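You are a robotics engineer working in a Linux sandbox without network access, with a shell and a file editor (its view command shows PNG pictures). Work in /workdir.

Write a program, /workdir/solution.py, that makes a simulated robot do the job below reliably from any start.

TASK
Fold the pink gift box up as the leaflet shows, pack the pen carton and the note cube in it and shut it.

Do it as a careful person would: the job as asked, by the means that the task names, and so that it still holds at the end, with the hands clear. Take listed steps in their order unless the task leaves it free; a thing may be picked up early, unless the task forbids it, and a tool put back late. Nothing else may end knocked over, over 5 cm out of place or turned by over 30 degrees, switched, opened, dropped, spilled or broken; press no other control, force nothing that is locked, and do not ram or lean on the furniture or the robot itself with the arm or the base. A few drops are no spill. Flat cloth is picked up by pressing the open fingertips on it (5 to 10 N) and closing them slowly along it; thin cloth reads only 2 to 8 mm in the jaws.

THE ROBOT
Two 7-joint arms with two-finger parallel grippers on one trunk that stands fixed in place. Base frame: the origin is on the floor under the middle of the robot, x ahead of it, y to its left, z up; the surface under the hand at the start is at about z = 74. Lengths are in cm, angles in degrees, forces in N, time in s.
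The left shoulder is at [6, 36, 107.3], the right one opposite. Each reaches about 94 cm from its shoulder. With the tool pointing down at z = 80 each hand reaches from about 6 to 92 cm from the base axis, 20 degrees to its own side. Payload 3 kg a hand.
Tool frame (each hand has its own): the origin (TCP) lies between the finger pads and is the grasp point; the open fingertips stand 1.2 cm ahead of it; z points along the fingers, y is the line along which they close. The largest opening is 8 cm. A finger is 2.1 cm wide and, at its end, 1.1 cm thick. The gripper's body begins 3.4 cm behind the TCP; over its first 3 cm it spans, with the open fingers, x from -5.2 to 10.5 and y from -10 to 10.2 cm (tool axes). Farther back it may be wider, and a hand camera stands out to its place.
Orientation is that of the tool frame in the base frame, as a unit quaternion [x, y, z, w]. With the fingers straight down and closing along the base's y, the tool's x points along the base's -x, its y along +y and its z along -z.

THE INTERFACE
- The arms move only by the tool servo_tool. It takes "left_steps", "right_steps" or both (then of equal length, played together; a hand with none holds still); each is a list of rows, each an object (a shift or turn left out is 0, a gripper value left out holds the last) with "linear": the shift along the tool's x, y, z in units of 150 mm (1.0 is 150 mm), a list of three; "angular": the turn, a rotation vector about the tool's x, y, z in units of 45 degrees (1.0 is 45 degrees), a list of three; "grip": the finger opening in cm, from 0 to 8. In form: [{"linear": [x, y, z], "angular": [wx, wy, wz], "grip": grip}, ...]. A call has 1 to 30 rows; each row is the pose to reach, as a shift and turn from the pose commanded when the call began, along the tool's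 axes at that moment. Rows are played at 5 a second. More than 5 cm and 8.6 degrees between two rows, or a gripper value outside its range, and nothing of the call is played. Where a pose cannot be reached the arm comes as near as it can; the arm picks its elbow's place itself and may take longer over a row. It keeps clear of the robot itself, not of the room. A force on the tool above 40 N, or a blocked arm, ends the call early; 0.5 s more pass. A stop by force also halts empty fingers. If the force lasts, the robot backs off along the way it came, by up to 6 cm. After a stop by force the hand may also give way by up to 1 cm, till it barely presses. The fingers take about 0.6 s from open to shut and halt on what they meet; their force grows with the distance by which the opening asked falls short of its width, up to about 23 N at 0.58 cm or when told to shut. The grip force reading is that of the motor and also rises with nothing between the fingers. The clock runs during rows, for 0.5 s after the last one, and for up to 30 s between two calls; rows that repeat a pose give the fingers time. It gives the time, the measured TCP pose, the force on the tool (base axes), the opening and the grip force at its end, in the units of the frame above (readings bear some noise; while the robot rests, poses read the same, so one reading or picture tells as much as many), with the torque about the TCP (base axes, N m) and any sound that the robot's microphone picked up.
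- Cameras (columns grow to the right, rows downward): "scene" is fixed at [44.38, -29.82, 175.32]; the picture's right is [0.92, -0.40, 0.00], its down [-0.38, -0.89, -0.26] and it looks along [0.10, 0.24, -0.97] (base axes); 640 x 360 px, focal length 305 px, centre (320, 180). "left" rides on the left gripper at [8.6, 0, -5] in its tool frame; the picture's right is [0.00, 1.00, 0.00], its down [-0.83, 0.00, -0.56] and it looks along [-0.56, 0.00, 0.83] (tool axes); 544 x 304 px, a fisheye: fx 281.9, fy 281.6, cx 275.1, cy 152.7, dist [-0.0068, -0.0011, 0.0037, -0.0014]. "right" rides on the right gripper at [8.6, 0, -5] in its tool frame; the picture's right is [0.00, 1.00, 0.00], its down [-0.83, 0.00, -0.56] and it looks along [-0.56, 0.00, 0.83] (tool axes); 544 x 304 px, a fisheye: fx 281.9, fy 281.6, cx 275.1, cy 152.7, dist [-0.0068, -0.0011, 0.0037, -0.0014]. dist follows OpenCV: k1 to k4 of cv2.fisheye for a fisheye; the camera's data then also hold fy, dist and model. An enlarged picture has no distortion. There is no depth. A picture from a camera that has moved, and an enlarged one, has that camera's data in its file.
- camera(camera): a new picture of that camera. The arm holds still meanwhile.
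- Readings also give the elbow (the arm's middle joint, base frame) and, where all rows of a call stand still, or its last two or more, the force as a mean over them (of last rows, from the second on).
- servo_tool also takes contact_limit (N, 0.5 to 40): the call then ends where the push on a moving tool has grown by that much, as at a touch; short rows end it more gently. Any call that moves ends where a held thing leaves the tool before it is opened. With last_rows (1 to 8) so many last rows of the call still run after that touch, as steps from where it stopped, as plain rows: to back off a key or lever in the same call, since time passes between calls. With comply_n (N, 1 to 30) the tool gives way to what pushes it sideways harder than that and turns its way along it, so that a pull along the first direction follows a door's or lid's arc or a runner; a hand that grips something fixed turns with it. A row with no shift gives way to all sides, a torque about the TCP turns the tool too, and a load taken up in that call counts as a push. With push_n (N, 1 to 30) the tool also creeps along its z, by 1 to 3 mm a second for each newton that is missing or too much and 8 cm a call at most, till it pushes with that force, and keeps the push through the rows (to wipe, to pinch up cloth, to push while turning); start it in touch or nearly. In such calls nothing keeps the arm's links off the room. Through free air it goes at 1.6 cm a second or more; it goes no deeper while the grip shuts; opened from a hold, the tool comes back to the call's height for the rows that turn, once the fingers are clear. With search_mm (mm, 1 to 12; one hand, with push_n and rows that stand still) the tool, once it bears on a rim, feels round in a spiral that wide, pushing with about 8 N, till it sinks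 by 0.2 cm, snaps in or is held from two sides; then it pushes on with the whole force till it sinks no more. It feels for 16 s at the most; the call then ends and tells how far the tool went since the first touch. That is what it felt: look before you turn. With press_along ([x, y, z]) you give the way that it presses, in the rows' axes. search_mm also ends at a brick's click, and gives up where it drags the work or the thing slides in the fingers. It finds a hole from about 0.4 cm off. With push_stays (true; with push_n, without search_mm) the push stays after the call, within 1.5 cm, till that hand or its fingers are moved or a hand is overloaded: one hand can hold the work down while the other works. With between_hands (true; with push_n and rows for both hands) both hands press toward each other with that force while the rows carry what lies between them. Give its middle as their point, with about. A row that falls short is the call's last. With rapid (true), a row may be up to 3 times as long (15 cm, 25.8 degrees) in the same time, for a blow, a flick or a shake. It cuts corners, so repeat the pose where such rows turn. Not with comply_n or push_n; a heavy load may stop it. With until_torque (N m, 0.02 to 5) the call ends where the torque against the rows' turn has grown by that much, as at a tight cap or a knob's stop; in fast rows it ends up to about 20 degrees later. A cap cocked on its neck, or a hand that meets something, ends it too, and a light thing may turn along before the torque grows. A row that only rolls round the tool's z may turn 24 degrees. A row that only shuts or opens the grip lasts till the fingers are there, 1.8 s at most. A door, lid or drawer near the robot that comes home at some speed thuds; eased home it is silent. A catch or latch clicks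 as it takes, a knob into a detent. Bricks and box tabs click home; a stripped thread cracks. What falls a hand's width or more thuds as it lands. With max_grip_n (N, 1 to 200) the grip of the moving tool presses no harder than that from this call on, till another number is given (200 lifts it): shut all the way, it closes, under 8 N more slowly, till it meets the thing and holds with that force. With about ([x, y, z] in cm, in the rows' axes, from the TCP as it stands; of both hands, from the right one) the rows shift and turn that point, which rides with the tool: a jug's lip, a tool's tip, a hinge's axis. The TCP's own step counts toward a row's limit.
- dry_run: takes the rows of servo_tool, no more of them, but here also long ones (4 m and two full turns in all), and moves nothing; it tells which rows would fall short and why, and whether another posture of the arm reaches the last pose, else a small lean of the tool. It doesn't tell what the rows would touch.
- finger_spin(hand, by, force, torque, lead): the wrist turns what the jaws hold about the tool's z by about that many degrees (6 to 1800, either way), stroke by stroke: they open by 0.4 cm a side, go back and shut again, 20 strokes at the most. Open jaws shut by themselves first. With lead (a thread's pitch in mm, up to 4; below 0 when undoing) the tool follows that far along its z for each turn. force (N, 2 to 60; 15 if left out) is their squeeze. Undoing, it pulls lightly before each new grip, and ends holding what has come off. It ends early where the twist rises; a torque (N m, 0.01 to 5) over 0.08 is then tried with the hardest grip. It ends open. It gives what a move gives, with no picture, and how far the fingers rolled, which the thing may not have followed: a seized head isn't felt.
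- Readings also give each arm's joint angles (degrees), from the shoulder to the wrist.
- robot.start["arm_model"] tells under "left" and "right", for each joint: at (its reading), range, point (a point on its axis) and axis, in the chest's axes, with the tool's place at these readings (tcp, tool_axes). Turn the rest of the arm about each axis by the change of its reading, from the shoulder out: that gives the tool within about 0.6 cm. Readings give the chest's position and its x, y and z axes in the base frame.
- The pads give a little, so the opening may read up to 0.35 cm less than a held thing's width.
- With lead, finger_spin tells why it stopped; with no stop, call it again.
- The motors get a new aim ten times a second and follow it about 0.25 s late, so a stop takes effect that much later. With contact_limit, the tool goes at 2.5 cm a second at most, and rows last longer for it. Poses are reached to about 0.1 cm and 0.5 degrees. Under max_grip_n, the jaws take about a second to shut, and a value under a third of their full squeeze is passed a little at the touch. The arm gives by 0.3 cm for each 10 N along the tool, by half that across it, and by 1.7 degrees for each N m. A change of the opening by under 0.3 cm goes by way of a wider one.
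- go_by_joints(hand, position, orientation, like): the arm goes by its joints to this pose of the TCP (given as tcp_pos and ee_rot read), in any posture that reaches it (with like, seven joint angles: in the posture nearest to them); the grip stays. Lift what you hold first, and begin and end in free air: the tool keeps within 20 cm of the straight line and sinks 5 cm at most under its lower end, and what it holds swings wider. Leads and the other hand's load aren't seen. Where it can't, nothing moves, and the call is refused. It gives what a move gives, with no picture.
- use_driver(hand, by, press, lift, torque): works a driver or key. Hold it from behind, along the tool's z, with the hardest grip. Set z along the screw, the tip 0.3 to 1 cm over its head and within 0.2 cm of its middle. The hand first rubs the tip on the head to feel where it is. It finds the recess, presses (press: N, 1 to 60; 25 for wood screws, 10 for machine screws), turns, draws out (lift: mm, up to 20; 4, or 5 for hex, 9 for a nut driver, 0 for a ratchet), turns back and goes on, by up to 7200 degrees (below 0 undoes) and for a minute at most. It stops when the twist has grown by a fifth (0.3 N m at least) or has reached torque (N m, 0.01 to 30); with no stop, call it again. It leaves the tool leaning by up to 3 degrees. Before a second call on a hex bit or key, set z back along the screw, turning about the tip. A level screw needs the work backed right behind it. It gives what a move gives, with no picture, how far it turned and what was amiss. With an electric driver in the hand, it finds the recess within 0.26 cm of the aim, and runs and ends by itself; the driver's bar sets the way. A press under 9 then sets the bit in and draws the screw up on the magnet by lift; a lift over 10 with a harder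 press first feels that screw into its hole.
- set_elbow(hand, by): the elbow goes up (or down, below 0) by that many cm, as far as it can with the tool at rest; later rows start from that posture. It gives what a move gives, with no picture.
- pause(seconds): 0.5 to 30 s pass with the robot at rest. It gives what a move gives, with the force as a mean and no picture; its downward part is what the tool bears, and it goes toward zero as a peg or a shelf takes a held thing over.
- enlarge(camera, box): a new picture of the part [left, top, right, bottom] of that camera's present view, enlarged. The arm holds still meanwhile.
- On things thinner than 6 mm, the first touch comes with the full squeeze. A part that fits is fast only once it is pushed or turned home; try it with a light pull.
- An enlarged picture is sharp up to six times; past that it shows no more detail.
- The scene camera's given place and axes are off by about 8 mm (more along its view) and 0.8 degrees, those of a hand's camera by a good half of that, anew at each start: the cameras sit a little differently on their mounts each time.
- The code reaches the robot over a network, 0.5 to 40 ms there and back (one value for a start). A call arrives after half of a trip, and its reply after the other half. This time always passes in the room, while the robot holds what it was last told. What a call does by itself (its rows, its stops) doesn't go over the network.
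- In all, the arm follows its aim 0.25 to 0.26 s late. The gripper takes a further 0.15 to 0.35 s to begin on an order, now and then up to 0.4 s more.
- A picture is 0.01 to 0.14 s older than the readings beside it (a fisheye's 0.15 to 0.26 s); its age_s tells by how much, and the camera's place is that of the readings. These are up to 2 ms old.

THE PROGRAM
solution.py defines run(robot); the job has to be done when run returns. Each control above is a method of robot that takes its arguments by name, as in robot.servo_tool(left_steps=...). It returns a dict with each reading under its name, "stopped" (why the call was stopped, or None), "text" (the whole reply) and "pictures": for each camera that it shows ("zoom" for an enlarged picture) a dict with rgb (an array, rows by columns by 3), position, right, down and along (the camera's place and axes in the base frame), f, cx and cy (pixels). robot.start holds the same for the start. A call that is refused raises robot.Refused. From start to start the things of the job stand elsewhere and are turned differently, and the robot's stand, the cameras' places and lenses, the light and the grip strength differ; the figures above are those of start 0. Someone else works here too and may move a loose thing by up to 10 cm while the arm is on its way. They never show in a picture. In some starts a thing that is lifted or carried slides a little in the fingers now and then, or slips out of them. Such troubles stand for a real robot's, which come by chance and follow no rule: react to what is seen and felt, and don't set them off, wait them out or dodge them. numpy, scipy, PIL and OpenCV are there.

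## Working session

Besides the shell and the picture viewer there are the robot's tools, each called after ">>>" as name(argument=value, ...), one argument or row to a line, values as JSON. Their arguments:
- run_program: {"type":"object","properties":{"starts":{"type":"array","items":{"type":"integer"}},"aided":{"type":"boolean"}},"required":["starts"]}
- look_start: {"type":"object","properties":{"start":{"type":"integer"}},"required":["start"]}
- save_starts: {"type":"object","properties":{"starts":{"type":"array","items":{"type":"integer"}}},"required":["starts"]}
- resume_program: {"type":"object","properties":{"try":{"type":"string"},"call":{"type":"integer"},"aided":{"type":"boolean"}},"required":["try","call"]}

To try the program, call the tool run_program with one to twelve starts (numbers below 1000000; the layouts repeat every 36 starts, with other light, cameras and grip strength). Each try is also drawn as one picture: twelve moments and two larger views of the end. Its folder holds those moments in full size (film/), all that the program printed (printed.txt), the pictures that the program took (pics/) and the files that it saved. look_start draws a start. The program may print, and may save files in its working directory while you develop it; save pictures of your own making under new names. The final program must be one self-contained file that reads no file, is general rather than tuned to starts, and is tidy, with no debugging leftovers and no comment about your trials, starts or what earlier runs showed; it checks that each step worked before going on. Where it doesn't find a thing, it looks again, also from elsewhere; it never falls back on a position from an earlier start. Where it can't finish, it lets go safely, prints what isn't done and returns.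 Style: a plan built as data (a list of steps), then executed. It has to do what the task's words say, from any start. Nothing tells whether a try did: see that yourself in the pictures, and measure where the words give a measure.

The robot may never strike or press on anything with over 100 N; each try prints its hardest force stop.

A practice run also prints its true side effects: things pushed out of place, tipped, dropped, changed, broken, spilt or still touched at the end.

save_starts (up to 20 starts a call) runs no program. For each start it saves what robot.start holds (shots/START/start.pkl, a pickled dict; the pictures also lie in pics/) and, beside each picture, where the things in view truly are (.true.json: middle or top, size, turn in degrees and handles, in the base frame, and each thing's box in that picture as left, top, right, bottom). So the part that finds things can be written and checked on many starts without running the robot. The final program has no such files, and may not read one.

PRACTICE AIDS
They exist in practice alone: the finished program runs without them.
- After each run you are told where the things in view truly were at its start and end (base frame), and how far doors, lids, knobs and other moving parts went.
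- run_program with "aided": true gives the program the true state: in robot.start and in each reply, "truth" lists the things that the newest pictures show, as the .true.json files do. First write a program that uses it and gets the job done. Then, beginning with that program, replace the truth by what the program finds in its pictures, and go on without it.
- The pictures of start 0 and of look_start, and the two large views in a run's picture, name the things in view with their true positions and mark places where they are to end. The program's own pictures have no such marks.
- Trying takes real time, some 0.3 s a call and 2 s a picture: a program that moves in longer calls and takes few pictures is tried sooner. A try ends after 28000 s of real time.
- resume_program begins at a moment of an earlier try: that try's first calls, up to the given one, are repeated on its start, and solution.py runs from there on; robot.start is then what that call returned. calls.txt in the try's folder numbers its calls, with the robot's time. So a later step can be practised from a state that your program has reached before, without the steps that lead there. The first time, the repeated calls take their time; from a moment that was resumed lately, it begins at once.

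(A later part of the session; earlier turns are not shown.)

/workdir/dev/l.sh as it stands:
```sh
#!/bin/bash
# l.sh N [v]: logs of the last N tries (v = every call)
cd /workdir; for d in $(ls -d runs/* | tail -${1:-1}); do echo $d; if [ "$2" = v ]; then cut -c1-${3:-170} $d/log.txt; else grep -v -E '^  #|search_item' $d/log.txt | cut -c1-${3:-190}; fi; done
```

```bash
cd /workdir; dev/l.sh 1 v 200
```

```text
runs/074_start20
== 31 shut the lid after call 294 t=0 box(56.6, -0.2, -90.0, 0) lbe=48 lfe=14 llw=1 low=1 rbe=73 rfe=73 riw=84 rlw=13 row=23 rwt=17
  #296 l(-0.2,16.3,25.0) g0.0 r(0.1,-13.0,9.0) g3.98 fw=84 l=23 tf=30
  #297 l(0.1,16.0,11.9) g0.0 r(0.0,-8.0,6.3) g3.98 bw=24
  #298 r(0.1,-6.2,5.8) F[0 -1 3] g3.98 fw=86 row=20
  #299 l(-0.1,2.1,9.0) g0.0 
  #300 r(-0.1,-11.8,13.0) g3.98 fw=84
    fit_box [56.6 1.1 -89.6] err [0.1 1.3 0.4] share 0.20 {'lid': 45, 'flap': 46}
    search_box [57.9 1.8 -89.7] err [1.4 2 0.3]
    fit_box [56.6 1.1 -89.6] err [0.1 1.3 0.4] share 0.20 {'lid': 45, 'flap': 46}
    fit_box [58.1 2.3 -89.5] err [1.6 2.5 0.5] share 0.30 {'lid': 46, 'flap': 57}
  #303 r(0.1,-4.8,9.0) g3.98 
  #304 l(-0.1,0.7,7.5) g0.0 r(0.1,-5.8,6.9) g3.98 
  #305 r(-0.0,-9.1,4.1) g3.98 
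  #306 l(-0.1,-0.3,5.5) g0.0 
  #307 r(0.0,-7.2,4.1) g3.98 TOUCH box(58.0, -0.4, -91.0, 0) row=16
  #308 l(-0.2,-0.3,25.4) g0.0 r(0.0,-14.9,11.0) g3.98 
  #309 l(-16.1,4.0,27.0) g0.0 r(11.9,-16.1,16.0) g3.98 
  #310 l(-27.0,-5.0,24.1) g7.98 r(27.0,-5.0,24.1) g7.99 
    fit_box [57.9 2.6 -90.8] err [-0.1 3 0.2] share 0.41 {'lid': 81}
    fit_box [58 1 -90.9] err [0 1.4 0.1] share 0.38 {'lid': 74}
    fit_box [58 2.2 -90.7] err [0 2.6 0.3] share 0.39 {'lid': 52}
    fit_box [58 2.8 -90.5] err [0 3.2 0.5] share 0.39 {'lid': 34}
    search_box [68.6 0.1 -89.5] err [10.6 0.5 1.5]
    fit_box [57.9 2.6 -90.8] err [-0.1 3 0.2] share 0.41 {'lid': 81}
    fit_box [58 1 -90.9] err [0 1.4 0.1] share 0.38 {'lid': 74}
    fit_box [58 2.2 -90.7] err [0 2.6 0.3] share 0.39 {'lid': 52}
    fit_box [58 2.8 -90.5] err [0 3.2 0.5] share 0.39 {'lid': 34}
    fit_box [71.3 0.1 -89.3] err [13.3 0.5 1.7] share 0.18 {'lid': 90}
    fit_box [71.3 -0.1 -89.5] err [13.3 0.3 1.5] share 0.17 {'lid': 85}
    fit_box [70.7 1 -80.8] err [12.7 1.4 10.2] share 0.18 {'lid': -234}
    fit_box [69 0.2 -90.5] err [11 0.6 0.5] share 0.11 {'lid': 37}
== END 315 637.6 box(58.0, -0.4, -91.0, 0) fw=84 lbe=48 lfe=14 rbe=73 rfe=72 riw=84 rlw=13 row=16 rwt=17
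```

```bash
cd /workdir; ls; wc -l src/*.py; cat dev/b.sh
```

```text
__pycache__
dev
pics
runs
shots
solution.py
src
start0
  147 src/a_model.py
  201 src/b_vision.py
  163 src/c_arms.py
  365 src/d_job.py
  364 src/e_fold.py
  203 src/f_close.py
   65 src/z_plan.py
 1508 total
#!/bin/bash
# build solution.py = src/* + dev tail + stdin ; "final" = no tail
cd /workdir
if [ "$1" = final ]; then cat src/*.py > solution.py; else cat src/*.py dev/tail.py - > solution.py; fi
python3 -m py_compile solution.py
```

```bash
cd /workdir; cat src/a_model.py src/c_arms.py
```

```text
"""Fold the flat gift box, pack the pen carton and the note cube, and shut the lid.

Lengths are in cm and angles in degrees. The box frame has its origin on the table under the
middle of the box floor, u toward the right side wall, v toward the lid and z up. A hand and
the side of the box that it works on share a sign: LEFT is -1 and RIGHT is +1.
"""
from collections import namedtuple
from contextlib import suppress
from itertools import product

import cv2
import numpy as np
from scipy import ndimage
from scipy.optimize import least_squares
from scipy.spatial.transform import Rotation

LEFT, RIGHT = -1, 1
SIDES = (LEFT, RIGHT)
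NAME = {LEFT: "left", RIGHT: "right"}
TABLE = 74.0
SQUARE = -90.0


class Failed(Exception):
    """A step did not have the result that the next one needs."""


class Blocked(Failed):
    """A hand ran into something."""


class OutOfReach(Failed):
    """An arm could not follow its path to the end."""


def require(condition, complaint):
    if not condition:
        raise Failed(complaint)


def cos_sin(angle):
    return np.cos(np.radians(angle)), np.sin(np.radians(angle))


def about(axis, angle):
    return Rotation.from_euler(axis, angle, degrees=True)


def wrapped(angle, period=360.0):
    return (angle + period / 2) % period - period / 2


def sweep(start, end, step):
    """Values from start to end, both included, at most step apart."""
    return np.linspace(start, end, int(np.ceil(abs(end - start) / step)) + 1)


class Place(namedtuple("Place", "x y yaw")):
    """Where a thing lies on the table."""

    def point(self, local):
        """Base coordinates of points given in the thing's own frame."""
        c, s = cos_sin(self.yaw)
        return np.asarray(local, float) @ np.array([[c, s, 0], [-s, c, 0], [0, 0, 1]]) + (self.x, self.y, TABLE)

    def local(self, point):
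        c, s = cos_sin(self.yaw)
        return (np.asarray(point, float) - (self.x, self.y, TABLE)) @ np.array([[c, -s, 0], [s, c, 0], [0, 0, 1]])

    def distance(self, other):
        return np.hypot(self.x - other.x, self.y - other.y)

    def same_as(self, other):
        return self.distance(other) < 0.6 and abs(wrapped(self.yaw - other.yaw)) < 2


# ---------------------------------------------------------------- the shapes of the things

CARD = 0.3
HALF_DEPTH, HALF_WIDTH, WALL, LID = 5.9, 9.83, 5.5, 11.45


def dense(corners, step=0.7):
    """A closed outline with points at most step apart."""
    corners = np.asarray(corners, float)
    return np.vstack([np.linspace(a, b, int(np.ceil(np.linalg.norm(b - a) / step)), endpoint=False)
                      for a, b in zip(corners, np.roll(corners, -1, 0))])


def mirrored(half):
    return half + [(-u, v) for u, v in reversed(half)]


def blank_panels():
    """Each panel's parent, a point on its crease, the crease's axis and its outline when flat."""
    panels = {
        "floor": (None, (0, 0), (1, 0), mirrored([(9.83, -5.9), (9.83, 5.9)])),
        "front": ("floor", (0, -5.9), (-1, 0), mirrored([(9.49, -5.9), (9.49, -11.4), (1.1, -11.4), (0.6, -10.5)])),
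        "back": ("floor", (0, 5.9), (1, 0), mirrored([(9.49, 5.9), (9.49, 11.4)])),
        "lid": ("back", (0, 11.4), (1, 0), mirrored([(8.7, 11.4), (8.7, 22.85)])),
        "flap": ("lid", (0, 22.85), (1, 0), mirrored([(8.2, 22.85), (8.2, 26.0), (7.7, 27.2), (6.5, 27.72)])),
    }
    ear = [(9.49, 6.15), (14.9, 6.15), (14.85, 9.7), (12.4, 11.05), (9.49, 11.2)]
    sided = {
        "front ear": ("front", 9.49, [(u, -v) for u, v in ear]),
        "back ear": ("back", 9.49, ear),
        "wing": ("lid", 8.7, [(8.7, 11.6), (10.2, 12.3), (11.8, 13.9), (13.25, 16.5), (13.25, 20.6), (8.7, 22.35)]),
        "outer": ("floor", 9.83, [(9.83, -5.9), (15.33, -5.9), (15.33, 5.9), (9.83, 5.9)]),
        "rim": ("outer", 15.33, [(15.33, -5.9), (16.0, -5.6), (16.0, 5.6), (15.33, 5.9)]),
        "inner": ("rim", 16.0, [(16.0, -5.6), (21.45, -5.3), (21.45, 5.3), (16.0, 5.6)]),
    }
    for side in SIDES:
        for name, (parent, crease, outline) in sided.items():
            parent = (parent, side) if parent in sided else parent
            panels[name, side] = (parent, (side * crease, 0), (0, -side), [(side * u, v) for u, v in outline])
    return {name: (parent, np.array([*point, 0.0]), np.array([*axis, 0.0]), np.pad(dense(outline), ((0, 0), (0, 1))))
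            for name, (parent, point, axis, outline) in panels.items()}


PANELS = blank_panels()


def box_faces(place, folds, eye):
    """The outline of each panel's face that is turned to the eye, for these crease angles."""
    frames, faces = {None: (np.eye(3), np.array([0, 0, CARD / 2]))}, []
    eye = place.local(eye)
    for name, (parent, point, axis, outline) in PANELS.items():
        turn, shift = frames[parent]
        fold = cv2.Rodrigues(axis * np.radians(folds.get(name, 0.0)))[0]
        turn, shift = frames[name] = turn @ fold, shift + turn @ (point - fold @ point)
        facing = np.clip((eye - shift) @ turn[:, 2], -1, 1) * CARD / 2
        faces.append(place.point(outline @ turn.T + shift + facing * turn[:, 2]))
    return faces


def block_faces(size, foot=0.0):
    """The six outlines of a block that stands on the table, from this height up."""
    x, y = size[0] / 2, size[1] / 2
    low, high = (np.array([(-x, -y, z), (x, -y, z), (x, y, z), (-x, y, z)]) for z in (foot, size[2]))
    sides = [[low[k - 1], low[k], high[k], high[k - 1]] for k in range(4)]
    return [dense(face, 0.4) for face in (low, high, *sides)]


Item = namedtuple("Item", "name size colour colour_from period hand")
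PEN = Item("pen carton", (15.0, 4.2, 1.7), "blue", 0.0, 180, LEFT)
CUBE = Item("note cube", (5.1, 5.1, 2.4), "yellow", 1.8, 90, RIGHT)
ITEMS = (PEN, CUBE)


# ---------------------------------------------------------------- moving

Way = namedtuple("Way", "tip turn grip", defaults=(None, None, None))
Way.__doc__ = "A place for the fingertips, an orientation and an opening; what is left out stays."
STILL = Way()
TIP = np.array([0, 0, 1.2])
DOWN = Rotation.from_quat([0, 1, 0, 0])
SHOULDER = {LEFT: np.array([6.0, 36.0]), RIGHT: np.array([6.0, -36.0])}
EASY_REACH, HAND_LENGTH = 76.5, 22.0
EASY_POSTURE = [10, 10, 0, 125, 0, 40, 10]
FULL_GRIP = 200


def hand_axes(fingers, camera):
    """The orientation with the fingers along one direction and the camera on the side of the other."""
    z = np.array(fingers, float) / np.linalg.norm(fingers)
    y = np.cross(z, camera) / np.linalg.norm(np.cross(z, camera))
    return Rotation.from_matrix(np.stack([np.cross(y, z), y, z], 1))


def upright(u, v):
    return hand_axes((0, 0, -1), (u, v, 0))


def from_side(side, pitch):
    c, s = cos_sin(pitch)
    return hand_axes((-side * c, 0, -s), (0, 0, 1))


def from_front(pitch):
    c, s = cos_sin(pitch)
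    return hand_axes((0, c, -s), (0, 1, 0))


def along_wall(side, angle, lean=0.0):
    """Jaws astride a front wall that stands at this angle, with the camera out to one side."""
    c, s = cos_sin(angle)
    return hand_axes((0, c, -s), (side, 0, 0)) * about("y", -lean)


FACING = upright(0, -1)


def tilt_and_roll(side, turn):
    """An orientation as a tilt from straight down and a roll that lies within the wrist's range."""
    fingers = turn.apply([0, 0, 1])
    axis = np.cross([0, 0, -1], fingers)
    tilt = axis / (np.linalg.norm(axis) + 1e-12) * np.degrees(np.arctan2(np.linalg.norm(axis), -fingers[2]))
    camera = (Rotation.from_rotvec(-tilt, degrees=True) * turn).apply([1, 0, 0])
    return np.array([*tilt[:2], wrapped(np.degrees(np.arctan2(-side * camera[1], -camera[0])) - 55) + 55])


def orientation(side, values):
    return Rotation.from_rotvec([*values[:2], 0], degrees=True) * about("z", side * values[2]) * DOWN


def reaching(side, point):
    """The tilt that keeps the wrist within easy reach while the fingertips are at this point."""
    out = np.asarray(point)[:2] - SHOULDER[side]
    angle = np.arcsin(np.clip((np.linalg.norm(out) - EASY_REACH) / HAND_LENGTH, 0, 0.6))
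    return Rotation.from_rotvec(np.array([out[1], -out[0], 0]) / np.linalg.norm(out) * angle)


def corner_drop(turn, opening=0.0):
    """How far the fingertips' lowest corner lies below their middle."""
    return abs(turn.as_matrix()[2]) @ (1.05, opening / 2 + 1.1, 0)


class Arms:
    """Turns paths of Ways into rows, and keeps track of what each hand was last told."""

    def __init__(self, robot):
        self.robot, self.reading, self.clicks = robot, robot.start, 0
        self.aim = {side: self.pose(side) for side in SIDES}

    def pose(self, side):
        turn = Rotation.from_quat(self.reading[NAME[side] + "_ee_rot"])
        return Way(np.array(self.reading[NAME[side] + "_tcp_pos"]) + turn.apply(TIP), turn)

    def gap(self, side):
        return self.reading[NAME[side] + "_finger_gap"]

    def force(self, side):
        return np.array(self.reading[NAME[side] + "_contact_force"])

    def shifted(self, side, shift, grip=None):
        return Way(self.aim[side].tip + shift, None, grip)

    def rows(self, side, path, speed):
        tip, turn, _ = self.aim[side]
        rows = []
        for way in path:
            next_tip, next_turn = (tip if way.tip is None else way.tip), (turn if way.turn is None else way.turn)
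            start, end = tilt_and_roll(side, turn), tilt_and_roll(side, next_turn)
            swing = np.linalg.norm(end[:2] - start[:2]) * 0.4 + np.linalg.norm(end - start)
            count = max(1, int(np.ceil(max(np.linalg.norm(next_tip - tip) / speed, swing / 8.4) - 1e-6)))
            rows += [Way(tip + (next_tip - tip) * part, orientation(side, start + (end - start) * part), way.grip)
                     for part in np.arange(1, count + 1) / count]
            tip, turn = next_tip, next_turn
        return rows

    def steps(self, side, rows):
        tip, turn, _ = self.aim[side]
        steps = []
        for row in rows:
            shift = row.tip - row.turn.apply(TIP) - tip + turn.apply(TIP)
            steps.append({"linear": (turn.inv().apply(shift) / 15).tolist(),
                          "angular": ((turn.inv() * row.turn).as_rotvec(degrees=True) / 45).tolist()})
            if row.grip is not None:
                steps[-1]["grip"] = float(np.clip(row.grip, 0, 8))
        return steps

    def together(self, paths, speed=4.5, **options):
        """Play a path for each hand, at most speed cm a row. Tells whether the paths were played to their end."""
        rows = {side: self.rows(side, path, speed) for side, path in paths.items()}
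        count = max(map(len, rows.values()))
        rows = {side: own + own[-1:] * (count - len(own)) for side, own in rows.items()}
        for first in range(0, count, 30):
            chunk = {side: own[first:first + 30] for side, own in rows.items()}
            self.reading = self.robot.servo_tool(
                **{NAME[side] + "_steps": self.steps(side, own) for side, own in chunk.items()}, **options)
            self.clicks += "heard: click" in self.reading["text"]
            stop = self.reading["stopped"] or ""
            short = "short by" in self.reading["text"] or "as far as the arm can" in self.reading["text"]
            self.aim.update({side: self.pose(side) if stop or short else own[-1] for side, own in chunk.items()})
            if short:
                raise OutOfReach("a pose is out of the arm's reach")
            if stop and "as much as was asked" not in stop and "left the tool" not in stop:
                raise Blocked("the hand was blocked")
            if stop:
                return False
        return True

    def move(self, side, *path, speed=4.5, **options):
        return self.together({side: list(path)}, speed, **options)

    def settle(self, paths, speed=4.5):
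        """Play paths that end in free air, and go on from where the hands then truly are."""
        self.together({side: [*path, STILL, STILL] for side, path in paths.items()}, speed)
        for side in paths:
            self.aim[side] = Way(self.pose(side).tip, self.aim[side].turn)

    def stage(self, side, *path, speed=4.5):
        self.settle({side: path}, speed)

    def grip(self, side, opening):
        """Open or shut the jaws and give the opening that they reach."""
        if not self.move(side, *[Way(grip=opening)] * 3):
            self.move(side, *[Way(grip=opening)] * 3)
        return self.gap(side)

    def wait(self, seconds):
        self.reading = self.robot.pause(seconds=seconds)

    def ease(self, side):
        """Give the arm its usual posture again if elbow or wrist have wandered; the hand stays where it is."""
        joints = self.reading[NAME[side] + "_joint angles"]
        if max(abs(joints[2]), abs(joints[4])) > 30:
            tip, turn, _ = self.aim[side]
            self.reading = self.robot.go_by_joints(hand=NAME[side], position=(tip - turn.apply(TIP)).tolist(),
                                                   orientation=turn.as_quat().tolist(), like=EASY_POSTURE)
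```

```bash
cd /workdir; cat src/b_vision.py
```

```text
# ---------------------------------------------------------------- seeing

CONTRAST = {"pink": 0.18, "blue": 0.06, "yellow": 0.5}


class View:
    """A picture with its camera. mount corrects the camera's given place and axes."""

    def __init__(self, picture, mount):
        self.picture, self.mount = picture, mount
        self.eye = np.array(picture["position"], float)
        self.axes = np.array([picture["right"], picture["down"], picture["along"]], float)
        level = np.log(cv2.GaussianBlur(picture["rgb"].astype(np.float32), (0, 0), 0.8) + 4)
        red, blue = level[..., 0] - level[..., 1], level[..., 2] - level[..., 1]
        lit = level[..., 1] > 3.0
        woody = lit & (red > 0.09) & (red < 0.35) & (blue < -0.17) & (blue > -0.5)
        wood_red, wood_blue = (np.median(red[woody]), np.median(blue[woody])) if woody.mean() > 0.03 else (0.2, -0.31)
        red, blue = red - wood_red, blue - wood_blue
        self.colours = {
            "wood": lit & (abs(red) < 0.075) & (abs(blue) < 0.14),
            "pink": lit & (red + blue > 0.3) & (red > -0.02),
            "blue": lit & (red < -0.35) & (blue > 0.4),
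            "yellow": lit & (red < -0.08) & (red > -0.28) & (blue < -0.04),
        }
        yellow = cv2.morphologyEx(self.colours["yellow"].astype(np.float32), cv2.MORPH_OPEN, np.ones((3, 3)))
        self.tints = {"pink": red + blue, "blue": -red, "yellow": cv2.morphologyEx(yellow, cv2.MORPH_CLOSE, np.ones((29, 29)))}

    def pixels(self, points, mount=None):
        mount = self.mount if mount is None else mount
        x, y, z = np.moveaxis(((points - self.eye) @ self.axes.T - mount[:3]) @ cv2.Rodrigues(np.radians(mount[3:]))[0], -1, 0)
        lens, radius = self.picture, np.hypot(x, y) + 1e-9
        angle = np.minimum(np.arctan2(radius, z), 1.45)
        if lens.get("model") == "fisheye":
            spread = angle * (1 + sum(k * angle ** (2 * n + 2) for n, k in enumerate(lens["dist"])))
        else:
            spread = np.tan(angle)
        return np.stack([lens["cx"] + lens["f"] * spread * x / radius,
                         lens["cy"] + lens.get("fy", lens["f"]) * spread * y / radius], -1) - 0.5

    def cover(self, faces):
        """The pixels that these faces would cover."""
        mask = np.zeros(self.picture["rgb"].shape[:2], np.uint8)
        for face in faces:
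            cv2.fillPoly(mask, [np.round(self.pixels(face) * 16).astype(np.int32)], 1, shift=4)
        return mask


def sample(image, pixels, outside=0.0):
    pixels = pixels.astype(np.float32)
    return cv2.remap(image.astype(np.float32), pixels[..., 0], pixels[..., 1], cv2.INTER_LINEAR, borderValue=outside)


CELL = 0.5
MAP_X, MAP_Y = np.arange(15, 110, CELL), np.arange(-80, 80, CELL)
MAP = np.stack(np.meshgrid(MAP_X, MAP_Y, indexing="ij"), -1)


def from_above(view, colour, height):
    """How much of each map cell shows this colour, were it all at that height over the table."""
    points = np.concatenate([MAP, np.full((*MAP.shape[:2], 1), TABLE + height)], -1)
    return sample(view.colours[colour], view.pixels(points))


def footprint(faces, corner=(MAP_X[0], MAP_Y[0]), shape=MAP.shape[:2]):
    """The map cells under these faces."""
    mask = np.zeros(shape, np.uint8)
    for face in faces:
        cv2.fillPoly(mask, [np.round((face[:, 1::-1] - corner[::-1]) / CELL * 16).astype(np.int32)], 1, shift=4)
    return mask


def search(evidence, faces_at, yaws, radius):
    """The place where a shape best fits a map of +1 (its colour) and -1 (bare table), and a score up to 1."""
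    cells = 2 * int(radius / CELL) + 1
    best = (-np.inf, None)
    for yaw in yaws:
        inside = footprint(faces_at(Place(0, 0, yaw)), (-radius, -radius), (cells, cells)).astype(np.float32)
        around = cv2.dilate(inside, np.ones((7, 7))) - inside
        score = cv2.filter2D(evidence, -1, 0.65 * inside / inside.sum() - 0.35 * around / around.sum(),
                             borderType=cv2.BORDER_CONSTANT)
        cell = np.unravel_index(score.argmax(), score.shape)
        if score[cell] > best[0]:
            best = (score[cell], Place(*MAP[cell], wrapped(yaw)))
    return best


def search_blank(views):
    votes = sum(from_above(view, "pink", CARD) - from_above(view, "wood", CARD) for view in views)
    return search(np.clip(votes, -1, 1), lambda place: box_faces(place, {}, (0, 0, 200)), range(0, 360, 4), 32)


def search_item(item, views, table):
    top = block_faces(item.size)[1]
    near = ndimage.binary_dilation(table, iterations=12)
    found = []
    for view in views:
        evidence = from_above(view, item.colour, item.size[2])
        evidence = cv2.morphologyEx(evidence, cv2.MORPH_CLOSE, np.ones((6, 6))) - from_above(view, "wood", item.size[2])
        found.append(search(evidence * near, lambda place: [place.point(top)], range(0, item.period, 6), 10))
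    return max(found, key=lambda hit: hit[0])


def match_outline(view, faces, colour, reach):
    """For the points on the faces' joint outline: their numbers, normals, and the colour's nearby edges."""
    mask = view.cover(faces)
    outlines = [view.pixels(face) for face in faces]
    points = np.vstack(outlines)
    along = np.vstack([np.roll(line, -1, 0) - np.roll(line, 1, 0) for line in outlines])
    normals = along[:, ::-1] * (1, -1) / (np.linalg.norm(along, axis=1, keepdims=True) + 1e-9)
    probes = sample(mask, points[:, None] + normals[:, None] * np.array([-5, -2.5, 2.5, 5])[:, None], np.nan)
    behind, ahead = probes[:, :2].mean(1), probes[:, 2:].mean(1)
    numbers = np.flatnonzero(abs(behind - ahead) > 0.9)
    if not len(numbers):
        return numbers, np.zeros((0, 2)), np.zeros((0, 2)), 0
    points, normals = points[numbers], normals[numbers] * np.sign(behind - ahead)[numbers, None]
    offsets = np.arange(-reach - 2, reach + 2.1, 0.5)
    profile = sample(view.tints[colour], points[:, None] + normals[:, None] * offsets[:, None], np.nan)
    drop, offsets = np.nan_to_num(profile[:, :-8] - profile[:, 8:]), offsets[4:-4]
    peak = (drop * (1 - 0.25 * abs(offsets) / reach)).argmax(1)
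    height = drop[np.arange(len(peak)), peak]
    weight = np.clip(drop - height[:, None] / 2, 0, None) * (abs(offsets - offsets[peak, None]) <= 3)
    shift = (weight * offsets).sum(1) / (weight.sum(1) + 1e-9)
    good = (height > CONTRAST[colour]) & (peak > 0) & (peak < len(offsets) - 1)
    return numbers[good], normals[good], (points + normals * shift[:, None])[good], len(numbers)


def fit_outline(views, faces_of, guess, doubt, colour, mount_of=None):
    """Shift the numbers in guess, each by about its doubt at most, till the modelled outline lies on the seen one.

    Gives the numbers and the share of the outline that then lies on an edge.
    """
    guess, doubt = np.array(guess, float), np.array(doubt, float)
    values, share = guess, 0.0

    def misses(trial):
        rows = [(trial - guess) / doubt]
        for view, (numbers, normals, edges, _) in zip(views, matches):
            pixels = view.pixels(np.vstack(faces_of(trial, view.eye))[numbers], mount_of and mount_of(trial, view))
            rows.append(((pixels - edges) * normals).sum(1))
        return np.concatenate(rows)

    for reach in (16, 10, 6, 4, 3):
        for view in views if mount_of else ():
            view.mount[:] = mount_of(values, view)
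        matches = [match_outline(view, faces_of(values, view.eye), colour, reach) for view in views]
        result = least_squares(misses, values, loss="cauchy", f_scale=reach / 4, x_scale=doubt, max_nfev=8)
        values = result.x
        share = (abs(result.fun[len(guess):]) < 1.5).sum() / max(20, sum(match[3] for match in matches))
    return values, share


def fit_item(item, place, views, lift=0.0):
    faces = [face + (0, 0, lift) for face in block_faces(item.size, item.colour_from)]
    values, share = fit_outline(views, lambda v, eye: [Place(*v).point(face) for face in faces],
                                place, (2, 2, 10), item.colour)
    return Place(*values), share


def fit_box(place, folds, loose, views):
    """The box's place and crease angles; loose gives the creases to measure, with their doubts."""
    def folds_of(values):
        return {**folds, **dict(zip(loose, values[3:]))}

    values, share = fit_outline(views, lambda v, eye: box_faces(Place(*v[:3]), folds_of(v), eye),
                                [*place, *(folds.get(name, 0) for name in loose)], [1, 1, 3, *loose.values()],
                                "pink")
    return Place(*values[:3]), folds_of(values), share


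def search_box(place, folds, views):
    """The place, up to 12 cm and 40 degrees from the given one, where the part-folded box best lies on pink."""
    outline = np.vstack(box_faces(Place(0, 0, 0), folds, (0, 0, 200)))[::3] - (0, 0, TABLE)
    shifts = np.array([(*shift, 0) for shift in product(sweep(-12, 12, 0.75), repeat=2)])
    evidence = [cv2.GaussianBlur(view.colours["pink"] - view.colours["wood"].astype(np.float32), (0, 0), 3) for view in views]
    found = []
    for yaw in place.yaw + sweep(-40, 40, 4):
        points = place._replace(yaw=yaw).point(outline) + shifts[:, None]
        scores = sum(sample(image, view.pixels(points)).mean(1) for image, view in zip(evidence, views))
        found.append((scores.max(), Place(*(shifts[scores.argmax(), :2] + place[:2]), yaw)))
    return max(found)[1]


def calibrate(place, views, mounts):
    """Find the flat blank's place together with the two hand cameras' mounts."""
    def mount_of(values, view):
        return values[3:9] if view.mount is mounts[LEFT] else values[9:]

    values, share = fit_outline(views, lambda v, eye: box_faces(Place(*v[:3]), {}, eye),
                                [*place, *np.zeros(12)], [2, 2, 5] + [0.5, 0.5, 0.9, 0.5, 0.5, 0.5] * 2, "pink", mount_of)
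    mounts[LEFT][:], mounts[RIGHT][:] = values[3:9], values[9:]
    return Place(*values[:3]), share


def table_top(views, things):
    """The map cells of bare table, counting those under the given footprints, in one piece."""
    wood = np.max([from_above(view, "wood", 0) for view in views], 0) > 0.5
    wood = ndimage.binary_opening(wood, np.ones((3, 3)))
    pieces, _ = ndimage.label(wood | ndimage.binary_dilation(things, iterations=4))
    return ndimage.binary_fill_holes(pieces == np.bincount(pieces[things]).argmax())
```

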